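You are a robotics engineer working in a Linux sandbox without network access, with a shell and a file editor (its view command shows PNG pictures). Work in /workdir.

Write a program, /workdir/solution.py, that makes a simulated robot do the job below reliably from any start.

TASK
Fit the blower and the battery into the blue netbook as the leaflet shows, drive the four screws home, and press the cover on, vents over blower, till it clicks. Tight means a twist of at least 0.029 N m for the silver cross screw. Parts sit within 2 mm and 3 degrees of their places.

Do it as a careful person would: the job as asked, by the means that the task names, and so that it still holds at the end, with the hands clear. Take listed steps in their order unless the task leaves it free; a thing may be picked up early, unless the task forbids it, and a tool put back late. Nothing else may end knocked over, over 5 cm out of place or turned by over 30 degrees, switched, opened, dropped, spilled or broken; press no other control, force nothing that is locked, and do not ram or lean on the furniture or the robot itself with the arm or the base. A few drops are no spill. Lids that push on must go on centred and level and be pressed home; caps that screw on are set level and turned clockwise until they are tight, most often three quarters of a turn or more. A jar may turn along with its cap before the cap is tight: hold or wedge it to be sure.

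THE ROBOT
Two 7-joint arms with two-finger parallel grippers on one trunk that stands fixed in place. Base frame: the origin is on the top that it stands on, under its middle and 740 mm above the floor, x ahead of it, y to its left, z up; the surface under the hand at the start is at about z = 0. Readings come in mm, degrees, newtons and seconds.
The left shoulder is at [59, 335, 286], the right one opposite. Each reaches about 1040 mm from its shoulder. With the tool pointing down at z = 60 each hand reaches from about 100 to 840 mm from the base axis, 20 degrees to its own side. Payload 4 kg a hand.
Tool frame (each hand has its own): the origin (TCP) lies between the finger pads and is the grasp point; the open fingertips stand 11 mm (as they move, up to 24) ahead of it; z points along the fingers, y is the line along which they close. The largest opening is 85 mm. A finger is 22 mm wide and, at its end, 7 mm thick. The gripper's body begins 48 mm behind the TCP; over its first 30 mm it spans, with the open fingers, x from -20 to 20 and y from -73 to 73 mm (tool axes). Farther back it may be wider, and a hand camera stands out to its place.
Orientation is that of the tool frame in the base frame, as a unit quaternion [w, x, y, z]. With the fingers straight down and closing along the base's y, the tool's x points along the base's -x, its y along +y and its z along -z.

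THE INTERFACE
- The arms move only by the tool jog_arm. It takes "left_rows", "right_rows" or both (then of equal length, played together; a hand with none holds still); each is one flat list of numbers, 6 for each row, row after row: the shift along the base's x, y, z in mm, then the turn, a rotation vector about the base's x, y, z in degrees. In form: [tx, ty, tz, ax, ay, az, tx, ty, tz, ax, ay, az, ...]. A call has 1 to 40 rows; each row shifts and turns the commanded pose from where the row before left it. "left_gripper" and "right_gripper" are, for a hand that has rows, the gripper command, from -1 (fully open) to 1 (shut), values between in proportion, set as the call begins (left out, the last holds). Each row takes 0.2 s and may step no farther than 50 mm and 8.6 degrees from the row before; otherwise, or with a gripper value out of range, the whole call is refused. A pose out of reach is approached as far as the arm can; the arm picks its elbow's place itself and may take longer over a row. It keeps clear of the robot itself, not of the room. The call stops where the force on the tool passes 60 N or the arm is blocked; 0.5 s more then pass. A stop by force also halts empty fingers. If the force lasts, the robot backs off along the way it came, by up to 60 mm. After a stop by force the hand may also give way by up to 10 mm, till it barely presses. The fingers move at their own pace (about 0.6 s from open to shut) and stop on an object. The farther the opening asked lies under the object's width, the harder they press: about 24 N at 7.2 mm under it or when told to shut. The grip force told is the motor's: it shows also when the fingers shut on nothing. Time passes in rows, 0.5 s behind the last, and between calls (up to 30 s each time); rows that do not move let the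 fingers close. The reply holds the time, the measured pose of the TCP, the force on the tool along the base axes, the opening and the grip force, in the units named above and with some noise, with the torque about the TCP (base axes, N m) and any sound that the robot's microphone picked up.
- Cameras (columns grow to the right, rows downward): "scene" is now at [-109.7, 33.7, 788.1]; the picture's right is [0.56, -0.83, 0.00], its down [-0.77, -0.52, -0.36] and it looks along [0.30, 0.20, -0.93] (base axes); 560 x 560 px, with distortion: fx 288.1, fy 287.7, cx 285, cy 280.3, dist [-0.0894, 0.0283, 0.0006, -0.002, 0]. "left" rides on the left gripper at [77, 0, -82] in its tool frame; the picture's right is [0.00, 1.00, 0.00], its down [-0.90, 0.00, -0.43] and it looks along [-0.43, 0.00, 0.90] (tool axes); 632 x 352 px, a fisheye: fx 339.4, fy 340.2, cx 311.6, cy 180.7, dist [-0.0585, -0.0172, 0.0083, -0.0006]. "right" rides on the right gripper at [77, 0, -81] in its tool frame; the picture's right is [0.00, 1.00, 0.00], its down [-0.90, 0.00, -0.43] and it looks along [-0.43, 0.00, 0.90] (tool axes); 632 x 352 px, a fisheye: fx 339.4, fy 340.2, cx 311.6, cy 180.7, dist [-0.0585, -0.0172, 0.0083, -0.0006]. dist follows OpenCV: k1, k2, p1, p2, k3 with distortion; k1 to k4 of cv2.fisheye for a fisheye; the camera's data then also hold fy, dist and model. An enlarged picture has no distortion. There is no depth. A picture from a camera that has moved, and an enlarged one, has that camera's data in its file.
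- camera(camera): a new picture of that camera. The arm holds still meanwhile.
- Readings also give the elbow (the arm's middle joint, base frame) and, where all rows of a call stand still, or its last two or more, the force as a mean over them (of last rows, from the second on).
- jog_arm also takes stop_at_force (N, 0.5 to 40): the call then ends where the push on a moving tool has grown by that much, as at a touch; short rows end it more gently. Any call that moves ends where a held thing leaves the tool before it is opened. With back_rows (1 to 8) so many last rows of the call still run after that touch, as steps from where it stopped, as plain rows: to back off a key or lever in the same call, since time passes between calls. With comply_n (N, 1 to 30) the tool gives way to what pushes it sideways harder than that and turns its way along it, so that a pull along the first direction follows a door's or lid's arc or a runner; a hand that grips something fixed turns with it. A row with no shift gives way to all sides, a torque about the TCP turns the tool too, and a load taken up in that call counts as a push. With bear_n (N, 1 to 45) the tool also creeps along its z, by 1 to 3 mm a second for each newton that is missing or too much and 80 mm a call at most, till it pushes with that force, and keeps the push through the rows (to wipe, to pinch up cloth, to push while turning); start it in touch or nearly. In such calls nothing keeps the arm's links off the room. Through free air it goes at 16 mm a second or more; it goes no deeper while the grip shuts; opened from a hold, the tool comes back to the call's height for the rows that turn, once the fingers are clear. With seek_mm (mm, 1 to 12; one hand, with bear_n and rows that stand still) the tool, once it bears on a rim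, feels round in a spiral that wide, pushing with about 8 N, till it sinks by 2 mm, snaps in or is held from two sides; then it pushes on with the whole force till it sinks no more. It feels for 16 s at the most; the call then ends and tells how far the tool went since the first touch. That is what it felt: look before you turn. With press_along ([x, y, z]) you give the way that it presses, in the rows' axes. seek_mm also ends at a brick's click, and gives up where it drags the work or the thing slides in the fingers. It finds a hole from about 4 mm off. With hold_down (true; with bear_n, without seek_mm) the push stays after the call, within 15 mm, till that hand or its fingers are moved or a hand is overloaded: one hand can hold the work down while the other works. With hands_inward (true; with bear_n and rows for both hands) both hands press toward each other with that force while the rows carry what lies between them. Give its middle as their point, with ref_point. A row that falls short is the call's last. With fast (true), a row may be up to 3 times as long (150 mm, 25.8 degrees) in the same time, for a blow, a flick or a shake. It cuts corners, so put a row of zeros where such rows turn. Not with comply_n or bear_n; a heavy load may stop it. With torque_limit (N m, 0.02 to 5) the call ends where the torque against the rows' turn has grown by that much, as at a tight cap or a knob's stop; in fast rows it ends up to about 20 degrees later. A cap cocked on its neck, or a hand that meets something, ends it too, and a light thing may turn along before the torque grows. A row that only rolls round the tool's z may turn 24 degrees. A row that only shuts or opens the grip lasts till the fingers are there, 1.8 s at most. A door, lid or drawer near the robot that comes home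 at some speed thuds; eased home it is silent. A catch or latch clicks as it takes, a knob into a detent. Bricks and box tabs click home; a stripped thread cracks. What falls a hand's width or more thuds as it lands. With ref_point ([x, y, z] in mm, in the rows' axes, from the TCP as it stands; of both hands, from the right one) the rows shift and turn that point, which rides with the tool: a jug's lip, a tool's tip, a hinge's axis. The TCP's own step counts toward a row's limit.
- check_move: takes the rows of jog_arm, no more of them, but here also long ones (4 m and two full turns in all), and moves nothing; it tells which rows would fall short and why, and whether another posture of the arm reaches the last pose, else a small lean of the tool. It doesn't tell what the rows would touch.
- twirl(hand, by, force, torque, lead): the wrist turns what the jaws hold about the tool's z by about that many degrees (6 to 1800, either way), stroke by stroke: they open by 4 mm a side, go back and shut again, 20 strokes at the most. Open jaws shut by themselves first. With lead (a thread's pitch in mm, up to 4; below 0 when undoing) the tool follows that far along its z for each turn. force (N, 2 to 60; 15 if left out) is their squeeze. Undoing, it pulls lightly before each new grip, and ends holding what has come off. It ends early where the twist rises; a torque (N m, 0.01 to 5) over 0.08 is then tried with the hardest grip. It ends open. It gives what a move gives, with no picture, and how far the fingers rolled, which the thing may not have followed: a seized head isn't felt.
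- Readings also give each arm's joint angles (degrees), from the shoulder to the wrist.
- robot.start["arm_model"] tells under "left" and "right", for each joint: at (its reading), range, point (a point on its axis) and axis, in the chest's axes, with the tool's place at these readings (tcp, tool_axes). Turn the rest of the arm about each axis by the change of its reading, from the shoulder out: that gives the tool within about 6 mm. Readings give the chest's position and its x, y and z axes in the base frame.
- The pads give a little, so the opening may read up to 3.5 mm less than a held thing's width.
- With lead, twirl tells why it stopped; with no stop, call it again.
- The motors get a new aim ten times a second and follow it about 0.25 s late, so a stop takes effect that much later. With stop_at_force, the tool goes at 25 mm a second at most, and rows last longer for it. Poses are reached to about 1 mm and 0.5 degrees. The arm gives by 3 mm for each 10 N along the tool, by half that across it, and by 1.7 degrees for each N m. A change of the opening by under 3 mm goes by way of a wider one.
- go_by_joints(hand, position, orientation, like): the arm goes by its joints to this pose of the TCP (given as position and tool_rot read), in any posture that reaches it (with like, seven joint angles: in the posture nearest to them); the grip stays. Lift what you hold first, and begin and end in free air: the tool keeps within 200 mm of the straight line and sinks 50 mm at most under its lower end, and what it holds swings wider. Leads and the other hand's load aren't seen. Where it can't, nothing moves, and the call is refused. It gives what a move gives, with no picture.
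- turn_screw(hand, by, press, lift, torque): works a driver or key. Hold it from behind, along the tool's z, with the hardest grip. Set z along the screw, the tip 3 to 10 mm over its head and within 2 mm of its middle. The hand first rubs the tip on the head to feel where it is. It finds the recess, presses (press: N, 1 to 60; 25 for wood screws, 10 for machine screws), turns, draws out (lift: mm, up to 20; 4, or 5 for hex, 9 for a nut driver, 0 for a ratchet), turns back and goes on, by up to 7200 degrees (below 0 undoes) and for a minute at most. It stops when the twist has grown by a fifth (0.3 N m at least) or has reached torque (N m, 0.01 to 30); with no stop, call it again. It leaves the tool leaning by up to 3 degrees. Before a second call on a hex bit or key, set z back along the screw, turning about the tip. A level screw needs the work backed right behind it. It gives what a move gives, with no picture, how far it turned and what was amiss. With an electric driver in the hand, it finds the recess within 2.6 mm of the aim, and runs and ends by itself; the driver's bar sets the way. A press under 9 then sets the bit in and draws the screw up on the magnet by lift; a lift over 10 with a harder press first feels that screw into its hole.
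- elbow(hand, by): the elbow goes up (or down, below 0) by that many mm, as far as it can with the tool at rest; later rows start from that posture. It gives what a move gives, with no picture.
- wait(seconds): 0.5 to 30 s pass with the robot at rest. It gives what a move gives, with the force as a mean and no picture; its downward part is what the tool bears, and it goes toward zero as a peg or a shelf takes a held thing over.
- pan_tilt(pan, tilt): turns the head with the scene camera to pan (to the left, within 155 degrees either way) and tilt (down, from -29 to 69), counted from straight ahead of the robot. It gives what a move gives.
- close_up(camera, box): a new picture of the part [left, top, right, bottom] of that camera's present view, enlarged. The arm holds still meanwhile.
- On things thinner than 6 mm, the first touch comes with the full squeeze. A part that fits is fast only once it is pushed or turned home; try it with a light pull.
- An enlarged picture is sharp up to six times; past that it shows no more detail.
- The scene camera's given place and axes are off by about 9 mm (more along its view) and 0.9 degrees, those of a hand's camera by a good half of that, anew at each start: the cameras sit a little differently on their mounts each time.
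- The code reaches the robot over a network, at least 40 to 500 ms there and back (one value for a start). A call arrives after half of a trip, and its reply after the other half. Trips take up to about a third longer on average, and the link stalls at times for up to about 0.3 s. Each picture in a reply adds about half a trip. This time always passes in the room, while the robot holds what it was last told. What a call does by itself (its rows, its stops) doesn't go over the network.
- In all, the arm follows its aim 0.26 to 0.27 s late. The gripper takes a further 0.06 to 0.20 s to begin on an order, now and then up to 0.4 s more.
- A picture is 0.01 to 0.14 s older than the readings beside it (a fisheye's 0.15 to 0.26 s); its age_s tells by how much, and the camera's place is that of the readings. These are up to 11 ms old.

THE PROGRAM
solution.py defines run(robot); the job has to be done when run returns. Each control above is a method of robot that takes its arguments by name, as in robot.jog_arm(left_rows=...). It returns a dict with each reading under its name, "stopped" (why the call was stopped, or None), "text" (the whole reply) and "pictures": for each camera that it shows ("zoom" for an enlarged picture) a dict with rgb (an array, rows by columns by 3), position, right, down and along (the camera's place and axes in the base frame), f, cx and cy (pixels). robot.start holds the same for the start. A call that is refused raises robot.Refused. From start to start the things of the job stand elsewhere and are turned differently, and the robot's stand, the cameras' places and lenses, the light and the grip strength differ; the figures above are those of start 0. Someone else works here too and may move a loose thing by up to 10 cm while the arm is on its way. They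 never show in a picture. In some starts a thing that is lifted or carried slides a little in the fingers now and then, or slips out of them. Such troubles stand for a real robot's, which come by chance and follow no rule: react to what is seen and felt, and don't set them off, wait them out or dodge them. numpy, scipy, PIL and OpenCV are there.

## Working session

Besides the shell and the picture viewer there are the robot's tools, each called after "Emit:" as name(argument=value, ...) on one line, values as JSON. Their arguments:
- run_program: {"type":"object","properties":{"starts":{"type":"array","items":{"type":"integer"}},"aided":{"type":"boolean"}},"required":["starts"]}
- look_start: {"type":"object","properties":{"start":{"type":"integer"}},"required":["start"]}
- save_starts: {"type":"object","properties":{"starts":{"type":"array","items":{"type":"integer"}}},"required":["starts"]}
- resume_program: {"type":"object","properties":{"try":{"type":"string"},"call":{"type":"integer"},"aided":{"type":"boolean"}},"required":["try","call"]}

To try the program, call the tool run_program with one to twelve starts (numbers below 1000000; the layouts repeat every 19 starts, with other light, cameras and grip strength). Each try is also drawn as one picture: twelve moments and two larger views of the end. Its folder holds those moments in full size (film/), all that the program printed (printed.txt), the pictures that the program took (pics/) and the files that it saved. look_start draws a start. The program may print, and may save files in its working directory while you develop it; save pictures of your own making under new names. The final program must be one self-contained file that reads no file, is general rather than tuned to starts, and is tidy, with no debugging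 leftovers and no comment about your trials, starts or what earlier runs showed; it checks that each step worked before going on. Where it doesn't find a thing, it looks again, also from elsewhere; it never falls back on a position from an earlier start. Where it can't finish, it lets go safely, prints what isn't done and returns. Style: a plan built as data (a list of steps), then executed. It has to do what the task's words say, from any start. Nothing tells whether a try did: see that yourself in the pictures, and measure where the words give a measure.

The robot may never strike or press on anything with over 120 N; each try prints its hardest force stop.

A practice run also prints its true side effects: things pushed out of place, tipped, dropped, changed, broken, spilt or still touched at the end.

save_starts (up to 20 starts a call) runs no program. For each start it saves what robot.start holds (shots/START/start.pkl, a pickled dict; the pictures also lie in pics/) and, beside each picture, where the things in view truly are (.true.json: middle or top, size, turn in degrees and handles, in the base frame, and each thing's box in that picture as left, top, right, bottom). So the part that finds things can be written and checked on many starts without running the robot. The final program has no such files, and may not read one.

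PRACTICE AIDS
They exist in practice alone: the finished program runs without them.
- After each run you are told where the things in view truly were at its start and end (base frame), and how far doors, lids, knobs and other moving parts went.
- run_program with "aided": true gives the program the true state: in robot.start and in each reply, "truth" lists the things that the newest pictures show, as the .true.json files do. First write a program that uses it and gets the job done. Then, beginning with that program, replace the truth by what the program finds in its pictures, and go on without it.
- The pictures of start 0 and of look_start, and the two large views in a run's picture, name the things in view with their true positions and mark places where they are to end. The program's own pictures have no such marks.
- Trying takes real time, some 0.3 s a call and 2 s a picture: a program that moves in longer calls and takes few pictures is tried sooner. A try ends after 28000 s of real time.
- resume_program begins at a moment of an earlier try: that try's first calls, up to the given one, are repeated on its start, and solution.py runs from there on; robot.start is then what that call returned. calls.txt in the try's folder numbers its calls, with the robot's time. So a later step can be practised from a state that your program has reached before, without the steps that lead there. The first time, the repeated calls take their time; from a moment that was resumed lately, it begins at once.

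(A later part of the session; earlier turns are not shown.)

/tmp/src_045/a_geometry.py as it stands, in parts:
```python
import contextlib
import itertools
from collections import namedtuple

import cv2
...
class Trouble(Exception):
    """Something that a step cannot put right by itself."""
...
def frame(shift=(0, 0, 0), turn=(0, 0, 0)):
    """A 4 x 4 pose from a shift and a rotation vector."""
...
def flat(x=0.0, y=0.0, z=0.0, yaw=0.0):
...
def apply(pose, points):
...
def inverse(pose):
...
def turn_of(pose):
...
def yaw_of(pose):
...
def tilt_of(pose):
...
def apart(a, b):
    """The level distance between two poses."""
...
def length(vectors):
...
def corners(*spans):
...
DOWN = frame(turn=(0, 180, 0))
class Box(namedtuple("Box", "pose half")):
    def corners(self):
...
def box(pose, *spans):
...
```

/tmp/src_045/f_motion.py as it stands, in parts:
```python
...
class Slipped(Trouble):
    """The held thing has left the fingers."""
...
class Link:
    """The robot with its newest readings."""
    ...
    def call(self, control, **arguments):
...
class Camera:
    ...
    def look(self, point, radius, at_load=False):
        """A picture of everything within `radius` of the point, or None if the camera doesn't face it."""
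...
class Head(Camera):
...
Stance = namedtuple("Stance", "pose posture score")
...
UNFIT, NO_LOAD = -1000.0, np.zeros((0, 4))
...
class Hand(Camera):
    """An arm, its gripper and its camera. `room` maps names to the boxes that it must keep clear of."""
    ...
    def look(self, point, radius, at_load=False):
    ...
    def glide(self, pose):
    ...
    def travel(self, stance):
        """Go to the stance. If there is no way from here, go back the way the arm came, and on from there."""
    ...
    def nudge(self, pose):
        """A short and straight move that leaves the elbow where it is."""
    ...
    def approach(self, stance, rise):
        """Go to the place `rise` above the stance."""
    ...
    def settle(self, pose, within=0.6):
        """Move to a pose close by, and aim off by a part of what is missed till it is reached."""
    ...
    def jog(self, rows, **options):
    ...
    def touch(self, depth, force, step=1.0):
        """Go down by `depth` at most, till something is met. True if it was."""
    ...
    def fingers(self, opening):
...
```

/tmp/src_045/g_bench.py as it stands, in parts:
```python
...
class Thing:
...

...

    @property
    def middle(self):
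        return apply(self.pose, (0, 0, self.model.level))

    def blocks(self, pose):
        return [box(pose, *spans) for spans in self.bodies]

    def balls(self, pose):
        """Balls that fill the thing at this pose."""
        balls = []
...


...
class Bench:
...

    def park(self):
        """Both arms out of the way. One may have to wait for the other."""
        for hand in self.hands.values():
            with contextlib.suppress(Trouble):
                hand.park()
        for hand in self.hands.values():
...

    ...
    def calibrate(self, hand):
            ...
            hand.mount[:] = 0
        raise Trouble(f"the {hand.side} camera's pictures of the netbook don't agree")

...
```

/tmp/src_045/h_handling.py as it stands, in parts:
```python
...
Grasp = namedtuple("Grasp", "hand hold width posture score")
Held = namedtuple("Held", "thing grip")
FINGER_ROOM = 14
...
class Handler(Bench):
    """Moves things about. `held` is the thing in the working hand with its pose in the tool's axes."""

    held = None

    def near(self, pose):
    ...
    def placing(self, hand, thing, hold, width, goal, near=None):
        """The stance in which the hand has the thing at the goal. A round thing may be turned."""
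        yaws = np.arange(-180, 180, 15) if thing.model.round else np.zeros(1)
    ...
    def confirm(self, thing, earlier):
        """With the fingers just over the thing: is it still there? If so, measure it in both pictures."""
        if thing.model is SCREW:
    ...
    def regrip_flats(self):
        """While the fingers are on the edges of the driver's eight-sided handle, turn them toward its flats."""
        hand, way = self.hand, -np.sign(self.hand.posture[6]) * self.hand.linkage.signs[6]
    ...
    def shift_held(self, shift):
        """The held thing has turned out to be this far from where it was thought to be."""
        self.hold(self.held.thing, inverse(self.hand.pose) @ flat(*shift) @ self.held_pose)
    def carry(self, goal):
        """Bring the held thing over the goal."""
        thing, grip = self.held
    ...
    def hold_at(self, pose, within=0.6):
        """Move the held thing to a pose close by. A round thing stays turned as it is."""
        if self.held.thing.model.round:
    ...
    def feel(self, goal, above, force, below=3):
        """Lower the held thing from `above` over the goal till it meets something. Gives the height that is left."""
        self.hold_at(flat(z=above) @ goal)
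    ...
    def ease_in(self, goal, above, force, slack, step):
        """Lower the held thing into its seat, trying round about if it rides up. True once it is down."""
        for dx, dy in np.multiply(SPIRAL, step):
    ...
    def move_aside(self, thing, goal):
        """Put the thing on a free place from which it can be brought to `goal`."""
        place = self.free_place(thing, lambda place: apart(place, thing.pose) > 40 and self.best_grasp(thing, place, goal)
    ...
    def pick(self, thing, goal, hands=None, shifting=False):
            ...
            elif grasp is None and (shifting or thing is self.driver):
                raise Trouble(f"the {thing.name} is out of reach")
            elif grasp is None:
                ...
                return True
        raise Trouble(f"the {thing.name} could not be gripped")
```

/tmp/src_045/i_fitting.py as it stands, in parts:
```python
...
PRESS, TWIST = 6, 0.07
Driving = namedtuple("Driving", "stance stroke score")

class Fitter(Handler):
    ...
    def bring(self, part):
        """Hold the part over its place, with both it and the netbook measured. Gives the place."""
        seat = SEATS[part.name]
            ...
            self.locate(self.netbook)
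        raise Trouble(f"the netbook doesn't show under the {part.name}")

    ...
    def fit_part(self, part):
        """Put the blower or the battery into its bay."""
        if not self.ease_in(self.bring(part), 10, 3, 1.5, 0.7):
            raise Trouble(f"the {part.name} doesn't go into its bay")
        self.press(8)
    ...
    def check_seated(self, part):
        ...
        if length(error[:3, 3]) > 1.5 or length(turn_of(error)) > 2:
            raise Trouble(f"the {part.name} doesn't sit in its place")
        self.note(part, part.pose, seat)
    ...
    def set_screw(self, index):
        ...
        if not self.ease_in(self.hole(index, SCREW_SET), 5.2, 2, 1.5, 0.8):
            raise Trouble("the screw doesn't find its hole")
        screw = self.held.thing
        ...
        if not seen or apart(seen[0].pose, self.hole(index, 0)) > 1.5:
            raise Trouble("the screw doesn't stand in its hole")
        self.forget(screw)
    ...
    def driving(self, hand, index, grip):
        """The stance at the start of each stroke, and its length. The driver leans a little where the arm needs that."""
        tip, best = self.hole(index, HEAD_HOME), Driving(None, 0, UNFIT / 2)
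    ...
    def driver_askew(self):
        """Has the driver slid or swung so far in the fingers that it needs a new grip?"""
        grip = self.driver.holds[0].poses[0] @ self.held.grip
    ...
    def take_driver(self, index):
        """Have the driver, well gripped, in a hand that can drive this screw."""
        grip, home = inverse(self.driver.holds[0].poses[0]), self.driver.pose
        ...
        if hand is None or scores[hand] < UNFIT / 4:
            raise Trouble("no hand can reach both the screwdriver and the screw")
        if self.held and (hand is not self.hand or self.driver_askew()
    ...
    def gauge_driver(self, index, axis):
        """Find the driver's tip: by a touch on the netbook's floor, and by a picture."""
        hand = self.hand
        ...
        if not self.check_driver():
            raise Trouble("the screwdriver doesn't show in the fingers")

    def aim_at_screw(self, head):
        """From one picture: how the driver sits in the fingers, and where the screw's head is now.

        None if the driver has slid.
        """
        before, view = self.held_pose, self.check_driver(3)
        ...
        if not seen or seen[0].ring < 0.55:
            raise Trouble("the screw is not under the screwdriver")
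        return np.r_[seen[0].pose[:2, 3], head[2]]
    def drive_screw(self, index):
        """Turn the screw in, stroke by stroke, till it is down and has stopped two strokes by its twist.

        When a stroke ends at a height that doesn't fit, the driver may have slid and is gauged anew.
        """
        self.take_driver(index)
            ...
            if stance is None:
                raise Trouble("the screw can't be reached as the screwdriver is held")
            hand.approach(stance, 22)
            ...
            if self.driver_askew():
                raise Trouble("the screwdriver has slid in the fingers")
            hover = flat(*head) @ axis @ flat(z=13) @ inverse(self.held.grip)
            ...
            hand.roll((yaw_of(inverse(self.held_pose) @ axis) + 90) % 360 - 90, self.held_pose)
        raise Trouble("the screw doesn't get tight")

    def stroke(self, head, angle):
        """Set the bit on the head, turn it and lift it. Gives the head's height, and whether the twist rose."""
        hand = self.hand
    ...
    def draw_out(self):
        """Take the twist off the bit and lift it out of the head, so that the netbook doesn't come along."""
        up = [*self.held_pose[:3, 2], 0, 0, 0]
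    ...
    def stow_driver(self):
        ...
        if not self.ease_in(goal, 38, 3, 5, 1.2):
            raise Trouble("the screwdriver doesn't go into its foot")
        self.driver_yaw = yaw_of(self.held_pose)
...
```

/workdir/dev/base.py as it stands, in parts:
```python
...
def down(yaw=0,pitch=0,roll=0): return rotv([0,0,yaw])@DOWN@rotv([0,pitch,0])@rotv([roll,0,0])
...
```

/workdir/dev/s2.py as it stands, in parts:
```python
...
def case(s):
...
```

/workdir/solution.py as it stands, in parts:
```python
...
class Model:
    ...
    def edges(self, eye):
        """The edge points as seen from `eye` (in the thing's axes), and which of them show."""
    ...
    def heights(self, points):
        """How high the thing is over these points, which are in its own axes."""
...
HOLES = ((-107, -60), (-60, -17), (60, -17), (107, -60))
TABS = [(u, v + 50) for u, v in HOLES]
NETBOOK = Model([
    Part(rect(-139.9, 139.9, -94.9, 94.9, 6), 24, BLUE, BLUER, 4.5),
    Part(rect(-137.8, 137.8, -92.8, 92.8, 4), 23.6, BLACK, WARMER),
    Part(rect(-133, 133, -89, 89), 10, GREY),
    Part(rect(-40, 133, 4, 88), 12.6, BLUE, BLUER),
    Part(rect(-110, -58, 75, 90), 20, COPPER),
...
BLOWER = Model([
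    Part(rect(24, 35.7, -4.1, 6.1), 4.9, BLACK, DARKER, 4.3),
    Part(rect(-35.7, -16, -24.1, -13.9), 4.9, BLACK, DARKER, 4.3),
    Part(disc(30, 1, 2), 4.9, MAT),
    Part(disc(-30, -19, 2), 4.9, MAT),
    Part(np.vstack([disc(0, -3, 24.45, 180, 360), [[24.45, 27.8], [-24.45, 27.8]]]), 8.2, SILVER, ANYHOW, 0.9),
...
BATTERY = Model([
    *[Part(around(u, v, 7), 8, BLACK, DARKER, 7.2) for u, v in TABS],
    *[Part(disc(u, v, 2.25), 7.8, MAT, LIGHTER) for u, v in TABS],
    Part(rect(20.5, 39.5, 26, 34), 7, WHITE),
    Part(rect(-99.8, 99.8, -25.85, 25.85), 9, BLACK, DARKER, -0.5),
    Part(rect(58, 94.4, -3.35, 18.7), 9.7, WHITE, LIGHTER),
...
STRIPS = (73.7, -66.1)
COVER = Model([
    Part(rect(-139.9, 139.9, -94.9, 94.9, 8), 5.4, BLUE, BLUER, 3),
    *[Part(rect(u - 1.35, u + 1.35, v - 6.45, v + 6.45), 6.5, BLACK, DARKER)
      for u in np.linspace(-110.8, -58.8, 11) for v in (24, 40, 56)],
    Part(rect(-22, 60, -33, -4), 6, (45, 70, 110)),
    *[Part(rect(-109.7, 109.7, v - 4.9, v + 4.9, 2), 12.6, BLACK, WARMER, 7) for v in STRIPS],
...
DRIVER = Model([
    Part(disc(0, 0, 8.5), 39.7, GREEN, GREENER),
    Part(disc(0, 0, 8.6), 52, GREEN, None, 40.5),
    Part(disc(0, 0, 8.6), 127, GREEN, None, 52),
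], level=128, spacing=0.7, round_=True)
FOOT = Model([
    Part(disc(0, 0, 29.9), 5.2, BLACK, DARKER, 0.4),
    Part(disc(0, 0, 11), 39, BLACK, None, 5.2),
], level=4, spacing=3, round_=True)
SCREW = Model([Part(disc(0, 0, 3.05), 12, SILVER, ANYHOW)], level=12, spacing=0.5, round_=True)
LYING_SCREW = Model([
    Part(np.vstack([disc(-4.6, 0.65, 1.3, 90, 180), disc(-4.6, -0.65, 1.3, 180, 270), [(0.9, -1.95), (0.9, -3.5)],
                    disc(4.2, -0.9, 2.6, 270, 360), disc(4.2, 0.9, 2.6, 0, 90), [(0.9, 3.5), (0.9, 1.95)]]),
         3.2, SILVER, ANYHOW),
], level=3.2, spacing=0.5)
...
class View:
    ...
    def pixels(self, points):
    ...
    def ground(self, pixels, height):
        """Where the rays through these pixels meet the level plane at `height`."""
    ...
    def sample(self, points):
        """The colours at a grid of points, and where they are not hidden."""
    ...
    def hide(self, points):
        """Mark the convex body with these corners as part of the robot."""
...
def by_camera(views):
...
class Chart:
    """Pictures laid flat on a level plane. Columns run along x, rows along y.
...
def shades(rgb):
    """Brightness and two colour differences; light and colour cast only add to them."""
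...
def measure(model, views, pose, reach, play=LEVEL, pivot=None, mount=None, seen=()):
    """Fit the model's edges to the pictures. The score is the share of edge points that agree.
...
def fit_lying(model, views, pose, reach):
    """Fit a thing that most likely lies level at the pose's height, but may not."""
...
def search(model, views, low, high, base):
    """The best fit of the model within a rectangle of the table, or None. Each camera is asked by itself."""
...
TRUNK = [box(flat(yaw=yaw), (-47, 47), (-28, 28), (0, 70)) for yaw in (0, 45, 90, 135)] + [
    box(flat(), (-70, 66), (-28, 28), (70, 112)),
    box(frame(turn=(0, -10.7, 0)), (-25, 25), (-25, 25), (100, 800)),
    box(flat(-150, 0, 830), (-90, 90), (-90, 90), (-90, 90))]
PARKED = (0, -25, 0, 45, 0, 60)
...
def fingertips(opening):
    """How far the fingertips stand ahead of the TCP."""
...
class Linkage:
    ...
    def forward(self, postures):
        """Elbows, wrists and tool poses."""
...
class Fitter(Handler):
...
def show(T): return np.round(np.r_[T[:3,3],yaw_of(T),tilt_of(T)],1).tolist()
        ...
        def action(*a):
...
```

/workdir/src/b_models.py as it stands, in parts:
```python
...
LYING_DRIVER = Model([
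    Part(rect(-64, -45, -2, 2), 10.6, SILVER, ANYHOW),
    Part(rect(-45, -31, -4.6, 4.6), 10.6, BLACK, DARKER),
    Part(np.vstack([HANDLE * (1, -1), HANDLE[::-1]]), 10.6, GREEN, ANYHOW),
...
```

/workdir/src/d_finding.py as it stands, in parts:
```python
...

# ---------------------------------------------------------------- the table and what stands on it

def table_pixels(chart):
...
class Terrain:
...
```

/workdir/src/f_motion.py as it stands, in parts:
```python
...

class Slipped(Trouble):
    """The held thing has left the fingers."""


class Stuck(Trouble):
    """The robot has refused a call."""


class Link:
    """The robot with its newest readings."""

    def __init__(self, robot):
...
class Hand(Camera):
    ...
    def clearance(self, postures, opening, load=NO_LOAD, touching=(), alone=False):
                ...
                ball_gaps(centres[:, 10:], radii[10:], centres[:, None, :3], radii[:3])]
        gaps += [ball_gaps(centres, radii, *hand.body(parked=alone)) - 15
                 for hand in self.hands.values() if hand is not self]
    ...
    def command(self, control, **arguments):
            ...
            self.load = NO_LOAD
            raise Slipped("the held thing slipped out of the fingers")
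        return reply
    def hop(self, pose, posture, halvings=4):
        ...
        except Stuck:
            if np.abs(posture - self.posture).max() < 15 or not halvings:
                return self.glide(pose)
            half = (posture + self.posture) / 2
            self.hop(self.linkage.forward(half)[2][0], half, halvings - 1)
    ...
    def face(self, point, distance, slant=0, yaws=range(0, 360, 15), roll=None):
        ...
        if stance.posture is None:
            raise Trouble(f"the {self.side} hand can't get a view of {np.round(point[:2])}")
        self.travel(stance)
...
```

View /tmp/a.png

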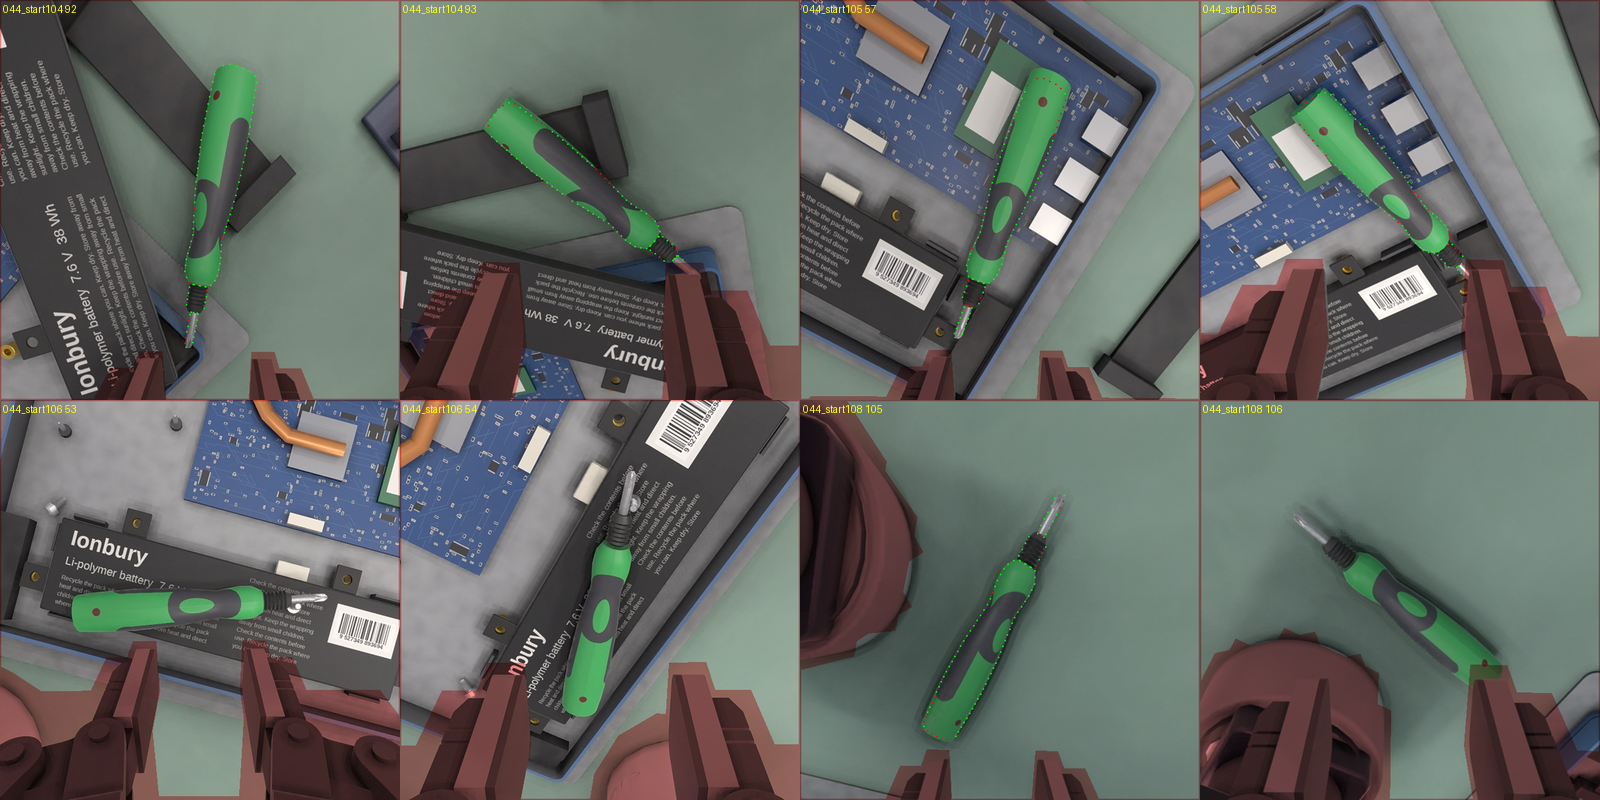

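```bash
cd /workdir && python3 - <<'E'
p='src/d_finding.py'; s=open(p).read()
s=s.replace('''# ---------------------------------------------------------------- the table and what stands on it
''','''# ---------------------------------------------------------------- finding the screwdriver

def is_handle(rgb):
    return shades(rgb)[..., 2] > 0.6


def fallen_driver(views, low, high):
    """The best fit of a lying screwdriver to a patch of its handle's green within a rectangle, or None."""
    fits, base = [], 10
    for own in by_camera(views):
        chart = Chart(own, np.subtract(low, 70), np.add(high, 70), base + LYING_DRIVER.level, 1)
        for outline in patches(chart, morph(morph(is_handle(chart.rgb), cv2.MORPH_OPEN, 1), cv2.MORPH_CLOSE, 12), 600, 4000):
            middle, (first, second), yaw = cv2.minAreaRect(outline)
            fits += [measure(LYING_DRIVER, own, flat(*middle, base, yaw + 90 * (second > first) + way) @ flat(-18), 7,
                             (10, 10, 10, 0, 5, 10)) for way in (0, 180)]
    return max(filter(convincing, fits), key=lambda fit: fit.score, default=None)


# ---------------------------------------------------------------- the table and what stands on it
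''')
open(p,'w').write(s)

p='src/f_motion.py'; s=open(p).read()
s=s.replace('''class Slipped(Trouble):
    """The held thing has left the fingers."""


class Stuck(Trouble):
    """The robot has refused a call."""
''','''class Stuck(Trouble):
    """The robot has refused a call."""


class OutOfReach(Trouble):
    """No posture of the arm does what is asked."""
''')
s=s.replace('raise Slipped(','raise Trouble(')
s=s.replace('*hand.body(parked=alone)) - 15','*hand.body(parked=alone)) - 20')
s=s.replace('''            if np.abs(posture - self.posture).max() < 15 or not halvings:
                return self.glide(pose)
''','''            if np.abs(posture - self.posture).max() < 15 and length((pose - self.pose)[:3, 3]) < 70:
                return self.glide(pose)
            if not halvings:
                raise
''')
s=s.replace('''raise Trouble(f"the {self.side} hand can't get a view''','''raise OutOfReach(f"the {self.side} hand can't get a view''')
s=s.replace('''    def park(self):
        posture = np.r_[PARKED, self.posture[6]]
        if np.abs(posture - self.posture).max() > 12:
            self.travel(Stance(self.linkage.forward(posture)[2][0], posture, 0))
''','''    @property
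    def parked(self):
        return np.abs(self.posture[:6] - PARKED).max() < 12

    def park(self):
        if not self.parked:
            posture = np.r_[PARKED, self.posture[6]]
            self.travel(Stance(self.linkage.forward(posture)[2][0], posture, 0))
''')
open(p,'w').write(s)
E
cat > src/g_things.py <<'E'


# ---------------------------------------------------------------- the things of the job, and how they are held

SEATS = {"blower": flat(-85, 43.7, 10), "battery": flat(0, -50, 10), "cover": flat(0, 0, 19)}
MAT_SPANS = (-165, 165), (-115, 115), (-1, 2)
FLOOR, TAB_TOP = 10.0, 18.2
SCREW_SET, HEAD_SET, HEAD_HOME, RECESS = 15.0, 27.0, 22.0, 3.0
FLATS, EDGES, DRIVER_REST = 21.2, 22.85, 6.0

# Where the upright screw and screwdriver are in the axes of the lying ones.
SCREW_LAID, DRIVER_LAID = frame((-5.8, 0, 1.55), (0, 75, 0)), frame((-64, 0, 10.6), (0, 90, 0))


def hold(point, yaw, lean, width, by_corner=False):
    """The tool's pose in a thing's axes: fingertips no lower than `point`, leaning about the closing line."""
    along = np.clip(lean, -9.5, 9.5) * by_corner
    lift = (11 - abs(along)) * np.sin(np.radians(abs(lean)))
    return flat(*point, yaw) @ DOWN @ frame((0, 0, -lift), (0, lean, 0)) @ frame((along, 0, -fingertips(width)))


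class Holds(namedtuple("Holds", "cost width poses spare turned", defaults=(False, None))):
    """Tool poses that grip a thing across the same width and come to the same.

    `spare` ones only serve to shift it. `turned` is the shape in which it is then put down, and the tool's pose in that.
    """

    def serve(self, shifting):
        return self.spare or not self.turned if shifting else not self.spare


def holds_from_above(point, yaw, width, leans, most=-1, by_corner=False, cost=0):
    """Holds from both sides and at several leans. Those that lean more than `most` are spare."""
    return [Holds(cost + 0.4 * abs(lean), width, [hold(point, yaw + way, lean, width, by_corner)], abs(lean) > most)
            for lean in leans for way in (0, 180)]


def holds_all_round(height, lean, width, aside=0.0):
    return [hold((0, 0, height), yaw, lean, width, True) @ flat(aside) for yaw in range(0, 360, 15)]


def righting_hold(cost, width, pose, upright, laid):
    """A slanting hold on a lying thing, with which it can be stood up."""
    return Holds(cost, width, [pose], turned=(upright, inverse(laid) @ pose))


class Shape:
    """A way in which a thing rests. `bodies` are the spans of boxes that fill it.

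    To take it, the fingers open `room` wider than it and lift it by `rise`.
    """

    def __init__(self, model, bodies, holds=(), room=14.0, rise=30.0, fallen=False):
        self.model, self.bodies, self.holds = model, bodies, sorted(holds, key=lambda holds: holds.cost)
        self.room, self.rise, self.fallen = room, rise, fallen

    def blocks(self, pose):
        return [box(pose, *spans) for spans in self.bodies]

    def balls(self, pose):
        """Balls that fill the shape at this pose."""
        balls = []
        for block in self.blocks(pose):
            radius = block.half.min()
            stations = [np.linspace(radius - half, half - radius, int((half - radius) / 11) + 2 - (half == radius))
                        for half in block.half]
            balls += [(*centre, radius) for centre in apply(block.pose, corners(*stations))]
        return np.array(balls)


SCREW_STANDS = Shape(
    SCREW, [((-3.5, 3.5), (-3.5, 3.5), (0, 12))],
    [Holds(0.4 * abs(lean), 7, holds_all_round(6, lean, 7)) for lean in range(-30, 31, 10)], room=8, rise=25)

SCREW_LIES = Shape(
    LYING_SCREW, [((-6, 7), (-3.5, 3.5), (0, 7))],
    [*[righting_hold(abs(lean - 55), 7, hold((2.3 + 0.35 * (55 - lean), 0, 0.3), 0, lean, 7, True), SCREW_STANDS, SCREW_LAID)
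       for lean in (55, 52, 58, 49)],
     *holds_from_above((3, 0, 0.3), 0, 7, (0, -25, 25, -45, 45), by_corner=True),
     *holds_from_above((0.5, 0, 0.3), 90, 12.4, (0, -25, 25, -45, 45), by_corner=True, cost=5),
     *[holds for way in (-1, 1) for holds in
       holds_from_above((3 + 8.5 * way, 0, 0.3), 0, 7, (0,), cost=3)
       + holds_from_above((1.5, 0, 0.3), 25 * way, 7, (0,), cost=4)
       + holds_from_above((0.5, 8.5 * way, 0.3), 90, 12.4, (0,), cost=8)]], room=8, rise=25, fallen=True)

SCREW_ON_ITS_HEAD = Shape(
    SCREW, SCREW_STANDS.bodies,
    [Holds(0, 7, holds_all_round(0.6, 0, 7, 7.5), True, (SCREW_LIES, hold((3, 0, 0.3), 180, 55, 7, True)))],
    room=8, rise=25, fallen=True)

DRIVER_HOLD = hold((0, 0, 81.6), 0, 0, 21)
DRIVER_STANDS = Shape(
    DRIVER, [((-8, 8), (-8, 8), (34, 128)), ((-3, 3), (-3, 3), (0, 34))],
    [Holds(0, FLATS, holds_all_round(81.6, 0, 21))], rise=58)

DRIVER_LIES = Shape(
    LYING_DRIVER, [((-31, 67), (-10, 10), (0, 20)), ((-64, -31), (-3, 3), (7, 13))],
    [*[righting_hold(0.3 * abs(lean - 48), FLATS, hold((16, 0, 1), 0, lean, FLATS), DRIVER_STANDS, DRIVER_LAID)
       for lean in (58, 48, 38, 25, 12, 0)],
     *holds_from_above((16, 0, 1), 0, FLATS, range(-30, 31, 15))], rise=58, fallen=True)


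class Thing:
    """A thing on the table. `base` is the height that it is first looked for at, `home` where it was first taken from."""

    def __init__(self, name, shape, base=0.0):
        self.name, self.shape, self.base = name, shape, base
        self.pose = self.seat = self.home = None

    @property
    def model(self):
        return self.shape.model

    @property
    def middle(self):
        return apply(self.pose, (0, 0, self.model.level))

    @property
    def body(self):
        return self.shape.blocks(self.pose)[0]


def things_of_the_job():
    leans = range(-40, 41, 10)
    return [
        Thing("netbook", Shape(NETBOOK, [((-141, 141), (-96, 96), (0, 27))])),
        Thing("blower", Shape(BLOWER, [((-36, 36), (-28, 28), (0, 9))],
                              holds_from_above((0, 19, 2.5), 90, 49, range(-40, 41, 8), 16)
                              + holds_from_above((0, 0.2, 2.5), 0, 55.5, range(-16, 17, 8)))),
        Thing("battery", Shape(BATTERY, [((-114, 114), (-26, 40), (0, 10))], holds_from_above((0, 0, 1), 0, 52, leans, 20)), 12),
        Thing("cover", Shape(COVER, [((-140, 140), (-95, 95), (0, 14))],
                             [holds for v in STRIPS for holds in holds_from_above((0, v, 6.8), 0, 10, leans, 20)]), 16),
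        Thing("screwdriver's foot", Shape(FOOT, [((-30, 30), (-30, 30), (0, 6)), ((-11, 11), (-11, 11), (0, 39))])),
        Thing("screwdriver", DRIVER_STANDS)]
E
rm src/g_bench.py src/h_handling.py src/i_fitting.py src/j_plan.py
cat > src/h_bench.py <<'E'


# ---------------------------------------------------------------- knowing where things are

WORK_LOW, WORK_HIGH = (-60, -620), (540, 950)
TILE = 65


class Bench:
    """The robot at its table, and what it knows of the things there.

    `screws` are the loose ones; `heights` has the head's height for each hole with a screw in it.
    `leads` are searches, each with its place, that may turn up a missing screw.
    """

    def __init__(self, robot):
        self.link, self.hands = Link(robot), {}
        self.room = {"table": [box(flat(), (-2000, 2000), (-2000, 2000), (-100, 0))], "trunk": TRUNK}
        for side in ("right", "left"):
            self.hands[side] = Hand(self.link, side, self.hands, self.room)
        self.head = Head(self.link, "scene", self.hands)
        self.things = things_of_the_job()
        self.netbook, self.blower, self.battery, self.cover, self.foot, self.driver = self.things
        self.screws, self.heights, self.leads, self.no_screws, self.numbers = [], {}, [], [], itertools.count(1)
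        self.overview, self.hand, self.looked = [], None, False
        self.driver_stowed, self.driver_yaw = True, 0.0

    def note(self, thing, pose, seat=None):
        """Remember where a thing is. `seat` is its pose in the netbook, once it is fitted there."""
        if thing is self.netbook:
            pose = flat(*pose[:2, 3], 0, yaw_of(pose))
        if thing.name in self.room and apart(thing.pose, pose) > 20:
            self.vacate(thing)
        thing.pose, thing.seat = pose, seat
        self.room[thing.name] = thing.shape.blocks(pose)
        if thing is self.foot and self.driver_stowed:
            self.note(self.driver, flat(*pose[:2, 3], DRIVER_REST, self.driver_yaw))
        if thing is self.netbook:
            for part in self.things:
                if part.seat is not None:
                    self.note(part, pose @ part.seat, part.seat)

    def vacate(self, thing):
        """The thing has left its place. The stand that it may have lain on is still there."""
        if thing.base and thing.home is None:
            self.terrain.add(thing.body.corners())
        del self.room[thing.name]

    @property
    def terrain(self):
        return self.room["clutter"][0]

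    def resting_things(self):
        return [thing for thing in self.things + self.screws if thing.name in self.room]

    def known_boxes(self):
        """Boxes round the things that are known, without the screws but with the netbook's mat."""
        return [box(self.netbook.pose, *MAT_SPANS)] + [
            block for thing in self.things for block in self.room.get(thing.name, ())]

    def relief(self, points, without=()):
        """The height of what lies at these places."""
        local = apply(inverse(self.netbook.pose), points)[..., :2]
        tops = MAT_SPANS[2][1] * np.all(np.abs(local) < (MAT_SPANS[0][1], MAT_SPANS[1][1]), -1)
        for thing in self.resting_things():
            if thing not in without:
                own = apply(inverse(thing.pose), points)
                tops = np.maximum(tops, thing.model.heights(own) + (points - own)[..., 2])
        for index, hole in enumerate(HOLES):
            tops = np.where(length(local - hole) < 3, self.heights.get(index, SCREW_SET), tops)
        return tops

    def hole(self, index, height):
        """The middle of a standoff; once the battery is in, midway between that and the middle of its tab."""
        middle = apply(self.netbook.pose, (*HOLES[index], 0))
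        if self.battery.seat is not None:
            middle = (middle + apply(self.battery.pose, (*TABS[index], 0))) / 2
        return flat(*middle[:2], height)

    # -- the two arms

    def park(self):
        """Both arms out of the way. One may have to wait for the other."""
        for hand in self.hands.values():
            with contextlib.suppress(Trouble):
                hand.park()
        for hand in self.hands.values():
            hand.park()

    def parked(self):
        return all(hand.parked for hand in self.hands.values())

    def other(self, hand):
        return next(other for other in self.hands.values() if other is not hand)

    def use(self, hand):
        """Let this hand work, with the other one parked."""
        if len(self.other(hand).load):
            raise OutOfReach("the hand that holds something can't get there")
        self.other(hand).park()
        self.hand = hand
        if not hand.calibrated:
            self.calibrate(hand)

    def face(self, point, distance, slant=0):
        """Bring the working hand's camera to face the point, or else the other hand's."""
        try:
            self.use(self.hand)
            self.hand.face(point, distance, slant)
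        except OutOfReach:
            self.use(self.other(self.hand))
            self.hand.face(point, distance, slant)

    def calibrate(self, hand):
        """Learn how the hand's camera sits on its mount, from views of the netbook with the wrist rolled."""
        for _ in range(3):
            views, way = [], -1 if hand.posture[6] < 0 else 1
            for distance, slant, roll in ((200, 20, 120), (290, 0, 40), (190, 25, -40), (230, -15, -120)):
                hand.face(self.netbook.middle, distance, slant, roll=way * roll)
                if not views:
                    self.spot(self.netbook, [hand.look(self.netbook.middle, 290)], 130)
                views.append(self.hide_parts(hand.look(self.netbook.middle, 190)))
            middle = self.netbook.middle[:2]
            fits = [search(NETBOOK, [view], middle - 30, middle + 30, 0) for view in views]
            seen = [fit.pose if fit else self.netbook.pose for fit in fits]
            fit = measure(NETBOOK, views, self.netbook.pose, 6, (10, 10, 1, 0, 0, 5), mount=hand.mount, seen=seen)
            if fit.score > 0.7:
                hand.calibrated = True
                return self.note(self.netbook, fit.pose)
            hand.mount[:] = 0
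        raise Trouble(f"the {hand.side} camera's pictures of the netbook don't agree")

    def calibrate_head(self):
        """Correct the head camera so that it sees the netbook where a hand has measured it."""
        views = [view for view in self.overview if view.mount is self.head.mount]
        seen = search(NETBOOK, views, self.netbook.middle[:2] - 40, self.netbook.middle[:2] + 40, 0)
        if seen:
            self.head.mount[:3] += (self.netbook.pose - seen.pose)[:3, 3] @ self.head.carrier[:3, :3]
            measure(NETBOOK, views, self.netbook.pose, 6, np.zeros(6), mount=self.head.mount)

    # -- seeing the whole table

    def survey(self):
        """Pictures of the whole table: from the head, and from each hand where its arm hides the table."""
        self.park()
        self.head.face(0, 69)
        views = [self.head.look((330, y, 0), 400) for y in (0, -620, 620)]
        self.overview = balanced(views + [self.head.look((x, y, 0), 150) for y in range(-560, 841, 280) for x in (85, 365)])
        if "walls" not in self.room:
            self.room.update(surroundings(self.overview, []))
        left_wall = self.room["walls"][1].corners()[:, 1].min()
        for side, y in (("left", np.clip(left_wall - 330, 300, 620)), ("right", -460)):
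            hand = self.hands[side]
            hand.face((170, y, 0), 450, yaws=(-15, 0, 15, 165, 180, 195))
            self.overview += balanced(hand.look((130, y + dy, 0), radius) for dy, radius in ((0, 330), (-150, 160), (130, 160)))
            hand.park()

    def find_things(self):
        """Find the loose things and all obstacles in the survey's pictures."""
        for thing in self.things:
            if thing.seat is None and thing.shape is not DRIVER_STANDS and (thing.pose is None or thing.name in self.room):
                fit = self.seek(thing, self.overview, WORK_LOW, WORK_HIGH, thing.base)
                if fit and (thing.pose is None or apart(fit.pose, thing.pose) > 8):
                    self.note(thing, flat(*fit.pose[:2, 3], thing.base, yaw_of(fit.pose)))
        self.room.update(surroundings(self.overview, self.known_boxes()))
        for view in self.overview:
            if any(hand.calibrated and view.mount is hand.mount for hand in self.hands.values()):
                self.terrain.carve(view)
        self.note_specks(self.overview, WORK_LOW, WORK_HIGH)

    def look_round(self):
        for hand in self.hands.values():
            with contextlib.suppress(Trouble):
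                hand.lift(70)
        self.survey()
        fit = search(NETBOOK, self.overview, WORK_LOW, WORK_HIGH, 0)
        if fit is None:
            raise Trouble("the netbook is not in sight")
        self.note(self.netbook, fit.pose)
        self.use(self.hands["right"])
        self.calibrate_head()
        self.find_things()
        for thing in self.things:
            if thing.pose is None:
                self.locate(self.foot if thing is self.driver else thing)
        self.looked = True

    # -- seeing one thing

    @staticmethod
    def seek(thing, views, low, high, base):
        return fallen_driver(views, low, high) if thing.shape is DRIVER_LIES else search(thing.model, views, low, high, base)

    def spot(self, thing, views, margin):
        """Note the thing's pose if the views show it within `margin` of where it was, be it higher or lower."""
        middle, fits = thing.pose[:2, 3], []
        for base in [thing.pose[2, 3]] + [0, 10, 20] * (thing.name in SEATS):
            if not any(fit.score > 0.75 for fit in fits):
                fits += filter(None, [self.seek(thing, views, middle - margin, middle + margin, base)])
        if fits:
            self.note(thing, max(fits, key=lambda fit: fit.score).pose, thing.seat)
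        return bool(fits)

    def hide_parts(self, view):
        """Mark where the view shows things that lie in the netbook."""
        for part in (self.blower, self.battery):
            if part.name in self.room and self.netbook.body.distance(part.pose[:3, 3]) < 0:
                view.hide(part.body.corners())
        return view

    def track_netbook(self, view):
        """Refine the netbook's pose from a picture of a part of it. False if it isn't where it was."""
        fit = measure(NETBOOK, [self.hide_parts(view)], self.netbook.pose, 2, (0.7, 0.7, 0, 0, 0, 0.2))
        if fit.score > 0.6:
            self.note(self.netbook, fit.pose)
        return fit.score > 0.6

    def view_of(self, thing, margin, slant=0):
        """A picture from above of the thing and of `margin` round it."""
        radius = thing.model.radius + margin
        least, slant = (260, 20) if thing is self.foot else (170, slant)
        self.face(thing.middle, np.clip(2 * radius - 50, least, 430), slant)
        view = self.hand.look(thing.middle, radius)
        self.terrain.carve(view)
        return view

    def locate(self, thing):
        """Measure the thing from close by, looking farther afield if need be. Gives the picture."""
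        for last_try in (False, False, False, True):
            if thing.pose is not None:
                before, view = thing.pose, self.view_of(thing, 25)
                if self.spot(thing, [view], 25):
                    if apart(before, thing.pose) < 20:
                        return view
                    continue
                margin = 240 if thing is self.driver else 130
                if self.spot(thing, [self.view_of(thing, margin)], margin):
                    continue
            if not last_try:
                self.survey()
                self.find_things()
        raise Trouble(f"the {thing.name} is not in sight")

    def check_foot(self):
        """Measure the foot and see whether the screwdriver stands in it. Gives the picture."""
        view = self.locate(self.foot)
        handle = apply(self.foot.pose, corners((-4, 0, 4), (-4, 0, 4), range(45, 125, 5)))
        if is_handle(view.sample(handle[None])[0]).mean() < 0.2:
            self.lose_driver(self.foot.pose)
            raise Trouble("the screwdriver is not in its foot")
        return view

    def lose_driver(self, pose):
        self.driver.shape, self.driver_stowed = DRIVER_LIES, False
        self.note(self.driver, flat(*pose[:2, 3]))

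    # -- seeing screws

    def note_screw(self, shape, pose):
        """The loose screw at this pose, be it known or new."""
        screw = next((screw for screw in self.screws if apart(screw.pose, pose) < 7), None)
        if screw is None:
            screw = Thing(f"screw {next(self.numbers)}", shape)
            self.screws.append(screw)
        screw.shape = shape
        self.note(screw, pose)
        return screw

    def forget(self, screw):
        self.screws.remove(screw)
        self.room.pop(screw.name, None)

    def dismiss(self, screw):
        """What was taken for a screw is none, or is gone."""
        self.forget(screw)
        self.no_screws.append(screw.pose)

    def may_be_screw(self, pose):
        taken = self.no_screws + [self.hole(index, 0) for index in self.heights]
        return all(apart(pose, other) > 5 for other in taken)

    def note_specks(self, views, low, high):
        for own in by_camera(views):
            for pose in (flat(*spot) for spot in specks(own, low, high, self.known_boxes())):
                if self.may_be_screw(pose) and all(apart(pose, screw.pose) > 18 for screw in self.screws):
                    self.note_screw(SCREW_STANDS, pose)

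    def resting(self, view, pose, level):
        """Where a screw rests that shows at this pose, with its top `level` over that."""
        pixel, bases = view.pixels(apply(pose, (0, 0, level))), np.arange(0, 30, 0.2)
        tops = np.array([view.ground(pixel, base + level) for base in bases])
        best = np.argmin(10 * np.abs(self.relief(tops, self.screws) - bases) + np.abs(bases - pose[2, 3]))
        return flat(*tops[best, :2], bases[best], yaw_of(pose))

    def screws_in(self, view, place, radius):
        """The shapes and poses of the loose screws that the view shows within `radius` of a place."""
        heads = screw_heads([view], place, radius, place[2], 3 + radius // 4)
        seen = [(SCREW_LIES, pose) for pose in lying_screws(view, place, radius, place[2])]
        seen += [(SCREW_STANDS, head.pose) for head in heads if is_screw(head)]
        seen += [(SCREW_ON_ITS_HEAD, head_down_screw(view, head)) for head in heads]
        found = []
        for shape, pose in seen:
            if pose is not None:
                pose = self.resting(view, pose, shape.model.level)
                if self.may_be_screw(pose) and all(apart(pose, other) > 6 for _, other in found):
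                    found.append((shape, pose))
        return found

    def locate_screw(self, screw):
        """Measure a screw from close by, however it rests. Gives the picture."""
        for slant in (0, 0, 15):
            before, view = screw.pose, self.view_of(screw, 18, slant)
            seen = self.screws_in(view, screw.pose[:3, 3], 16)
            if seen:
                screw.shape, pose = min(seen, key=lambda entry: apart(entry[1], screw.pose))
                self.note(screw, pose)
                if abs(pose - before)[2, 3] < 4:
                    return view
        self.dismiss(screw)
        self.suspect(screw.pose)
        raise Trouble("a screw is not where it was")

    def scan(self, x, y):
        """Look for screws on a stretch of bare table, from a slant, which shows their shanks."""
        self.face(np.array([x, y, 0]), 330, 30)
        views = balanced(self.hand.look((x + dx, y + dy, 0), 85) for dx, dy in corners((-65, 65), (-65, 65)))
        self.note_specks(views, (x - 150, y - 150), (x + 150, y + 150))

    def comb(self, x, y):
        """Look for screws from close by, whatever they lie on."""
        around = corners(*[np.arange(-30, 31, 10)] * 2, (0,)) + (x, y, 0)
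        place = np.array([x, y, np.median(self.relief(around, self.screws))])
        self.face(place, 170)
        for shape, pose in self.screws_in(self.hand.look(place, 45), place, 42):
            self.note_screw(shape, pose)

    def suspect(self, pose):
        """A screw is missing, most likely near this pose."""
        middle, *tiles = sorted(corners(*[(-TILE, 0, TILE)] * 2) + pose[:2, 3], key=lambda tile: length(tile - pose[:2, 3]))
        self.leads = [(self.comb, middle), (self.scan, middle), *[(self.comb, tile) for tile in tiles], *self.leads]

    def plan_search(self):
        """Leads for the whole table, for the netbook and for the surroundings of each other thing."""
        self.no_screws, middle = [], self.netbook.middle[:2]
        shift = np.random.default_rng(next(self.numbers)).uniform(-20, 20, 2)
        stretches = sorted(corners((90, 330), middle[1] + np.arange(-700, 300, 240)) + shift,
                           key=lambda spot: length(spot - (100, middle[1] - 280)))
        tiles = [apply(self.netbook.pose, corners(np.arange(-2.5, 3) * TILE, np.arange(-1.5, 2) * TILE, (0,))),
                 *[apply(thing.pose, corners(*[(-TILE / 2, TILE / 2)] * 2, (0,))) for thing in (self.foot, self.cover)],
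                 apply(self.battery.home, corners(np.arange(-1.5, 2) * TILE, (-TILE / 2, TILE / 2), (0,)))]
        self.leads = [(self.scan, spot) for spot in stretches] + [(self.comb, tile[:2] + shift) for tile in np.vstack(tiles)]

    def leads_followed(self):
        return not self.leads or len(self.screws) + len(self.heights) >= len(HOLES)

    def follow_leads(self):
        while not self.leads_followed():
            look, (x, y) = self.leads.pop(0)
            with contextlib.suppress(OutOfReach):
                look(x, y)
E
cat > src/i_handling.py <<'E'


# ---------------------------------------------------------------- picking up and putting down

# `after` is the shape in which the thing is put down, and the tool's pose in that.
Grasp = namedtuple("Grasp", "hand hold width posture after score")
Held = namedtuple("Held", "thing grip")
SPIRAL = [(0, 0)] + [(radius * np.cos(angle), radius * np.sin(angle)) for radius, count in ((1, 6), (2, 10))
                     for angle in np.arange(count) * 2 * np.pi / count]


class Handler(Bench):
    """Moves things about.

    `held` is the thing in the working hand with its pose in the tool's axes; `misses` are tool poses that got no grip.
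    """

    def __init__(self, robot):
        super().__init__(robot)
        self.held, self.misses = None, []

    # -- choosing grips and places

    def near(self, thing, pose):
        """What the fingers' ends may come close to when they hold the thing at this pose."""
        known = [other.name for other in self.resting_things()]
        return ["table", thing.name] + [name for name, blocks in self.room.items() if any(
            block.distance(pose[:3, 3]) < (15 if name in known else 4) for block in blocks)]

    def snags(self, thing, tools, opening):
        """A cost for each tool pose: for how deep the open fingers would be in what lies there, and for misses."""
        ends = np.vstack([corners(np.linspace(-11, 11, 9), np.outer((-1, 1), opening / 2 + np.array(outward)).ravel(),
                                  (fingertips(opening) - back,)) for outward, back in (((-2, 0, 2, 4, 6.5), 0), ((9, 12), 14))])
        points = np.array([apply(tool, ends) for tool in tools])
        depths = np.maximum(self.relief(points, [thing]) - points[..., 2], 0).max(1)
        missed = sum(np.abs((tools - miss) / (0.15, 0.15, 0.15, 3)).max((1, 2)) < 1 for miss in self.misses)
        return 3 * depths + 15 * missed - UNFIT * (depths > 2.5) * (thing in self.screws)

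    def placing(self, hand, thing, shape, hold, width, goal, near=None):
        """The stance in which the hand has the thing at the goal. A round thing may be turned."""
        yaws = np.arange(-180, 180, 15) if shape.model.round else np.zeros(1)
        return hand.stance([goal @ flat(yaw=yaw) @ hold for yaw in yaws], width + 8, 0.03 * np.abs(yaws),
                           touching=self.near(thing, goal), rise=shape.rise, near=near)

    def best_grasp(self, thing, goal, shifting=False, hands=None, were=None):
        """The best way to take the thing so that the same hand can put it at `goal` (if one is given), or None.

        `were` is a shape and a pose to suppose for it.
        """
        shape, pose = were or (thing.shape, thing.pose)
        best, most = None, UNFIT / 2
        for hand in sorted(hands or self.hands.values(), key=lambda hand: hand is not self.hand):
            for holds in shape.holds:
                cost = holds.cost + 6 * (hand is not self.hand) + 4 * (not hand.calibrated)
                if most > 28 - cost or not holds.serve(shifting):
                    continue
                tools, opening = pose @ np.array(holds.poses), holds.width + shape.room
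                start = hand.stance(tools, opening, self.snags(thing, tools, opening),
                                    touching=self.near(thing, pose), rise=shape.rise)
                score, hold = start.score - cost, inverse(pose) @ start.pose
                after = holds.turned or (shape, hold)
                if score > most and goal is not None:
                    end = self.placing(hand, thing, *after, holds.width, goal, start.posture)
                    score = min(score, end.score - cost - self.snags(thing, start.pose[None], opening)[0])
                if score > most:
                    best, most = Grasp(hand, hold, holds.width, start.posture, after, score), score
        return best

    def free_places(self, thing):
        """Places to put the thing down: the stand that it came from, then bare spots of the table nearby."""
        if thing.base and thing.home is not None:
            yield thing.home
        spots = corners(range(40, 480, 20), range(-400, 800, 20), (10,))
        gaps = [block.distance(spots) for name, blocks in self.room.items()
                if name not in ("table", thing.name) for block in blocks]
        gaps += [length(spots[:, :2] - hand.linkage.shoulder[:2]) - 180 for hand in self.hands.values()]
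        lack = np.maximum(thing.model.radius + 30 - np.min(gaps, 0), 0)
        pose, tried = self.held_pose if self.held else thing.pose, []
        for spot in spots[np.argsort(20 * lack + length(spots - pose[:3, 3]))]:
            if len(tried) < 12 and all(length(spot - other) > 70 for other in tried):
                tried.append(spot)
                for turn in (0,) if thing.shape is SCREW_STANDS else (0, 45, -45, 90, -90, 135, -135, 180):
                    yield flat(*spot[:2], 0, yaw_of(pose) + turn)

    def free_place(self, thing, suits):
        for place in filter(suits, self.free_places(thing)):
            return place
        raise OutOfReach(f"there is no place to which the {thing.name} can be brought")

    # -- picking up

    def confirm(self, thing, earlier):
        """With the fingers just over the thing: is it still there? If so, measure it in both pictures."""
        if thing in self.screws:
            return screw_shows(self.hand.look(thing.middle, 12), thing.pose)
        target = self.foot if thing is self.driver else thing
        view = self.hand.look(target.middle, target.model.radius + 10)
        fit = fit_lying(target.model, [earlier, view], target.pose, 2)
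        if measure(target.model, [view], fit.pose, 1, np.zeros(6)).score < 0.4:
            return False
        self.note(target, fit.pose)
        return True

    def lower_fingers(self, shape, target):
        """Lower the open fingers round a thing; round a fallen one till they meet what it lies on. False if they snag."""
        hand = self.hand
        hand.settle(flat(z=shape.rise) @ target, 1.2)
        met = hand.touch(shape.rise - 5, 4, step=3)
        short = (hand.pose - target)[2, 3]
        if shape.fallen:
            hand.settle(flat(z=max(short, 2) + 2 * met) @ target, 0.8)
            hand.touch(14, 1.5, step=0.5)
        elif not met or short < 4:
            hand.settle(flat(z=met * max(short + 0.7, 0)) @ target, 0.8)
        return shape.fallen or not met or short < 4

    def regrip_flats(self):
        """While the fingers are on the edges of the driver's eight-sided handle, turn them toward its flats."""
        hand, way = self.hand, -np.sign(self.hand.posture[6]) * self.hand.linkage.signs[6]
        for _ in range(3):
            before = hand.opening
            if before < FLATS + 0.5:
                return
            hand.fingers(FLATS + DRIVER_STANDS.room)
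            hand.settle(hand.pose @ flat(yaw=way * (22.5 - np.degrees(np.arccos(min(before / EDGES, 1))))))
            hand.fingers(0)
            way *= -1 if hand.opening > before + 0.3 else 1

    def comes_loose(self, thing):
        """A light pull tells a loose screw from something fixed."""
        return thing not in self.screws or not self.hand.jog([[0, 0, 1.5, 0, 0, 0]] * 3, stop_at_force=5)["stopped"]

    def take(self, thing, grasp, view):
        """Grip the thing and lift it. False if that didn't work."""
        hand, shape = self.hand, thing.shape
        hand.fingers(grasp.width + shape.room)
        hand.approach(Stance(thing.pose @ grasp.hold, grasp.posture, 0), shape.rise)
        if not (shape.fallen or self.confirm(thing, view)):
            return False
        target = thing.pose @ grasp.hold
        if self.lower_fingers(shape, target):
            hand.fingers(0)
            if shape is DRIVER_STANDS:
                self.regrip_flats()
            grip = inverse(grasp.after[1]) if shape.fallen else inverse(hand.pose) @ thing.pose
            if abs(hand.opening - grasp.width) < 3.4 and self.comes_loose(thing):
                self.lift_off(thing, grasp.after[0], grip)
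                return True
            hand.fingers(grasp.width + shape.room)
        self.misses.append(target)
        hand.lift(shape.rise)
        return False

    def lift_off(self, thing, shape, grip):
        self.vacate(thing)
        if thing.home is None:
            thing.home = thing.pose
        thing.shape, thing.seat = shape, None
        self.driver_stowed &= thing is not self.driver
        grip[1, 3] *= not thing.model.round
        self.hold(thing, grip)
        self.hand.lift(shape.rise)

    def screw_in_the_way(self, part, view, goal):
        """A screw that stands on the blower or the battery, or so near that the part can't be gripped."""
        if part not in (self.blower, self.battery):
            return None
        for base, reach in ((0, 20), (part.middle[2], 0)):
            for head in filter(is_screw, screw_heads([view], part.middle, part.model.radius + reach, base, 12)):
                pose = self.resting(view, head.pose, SCREW.level)
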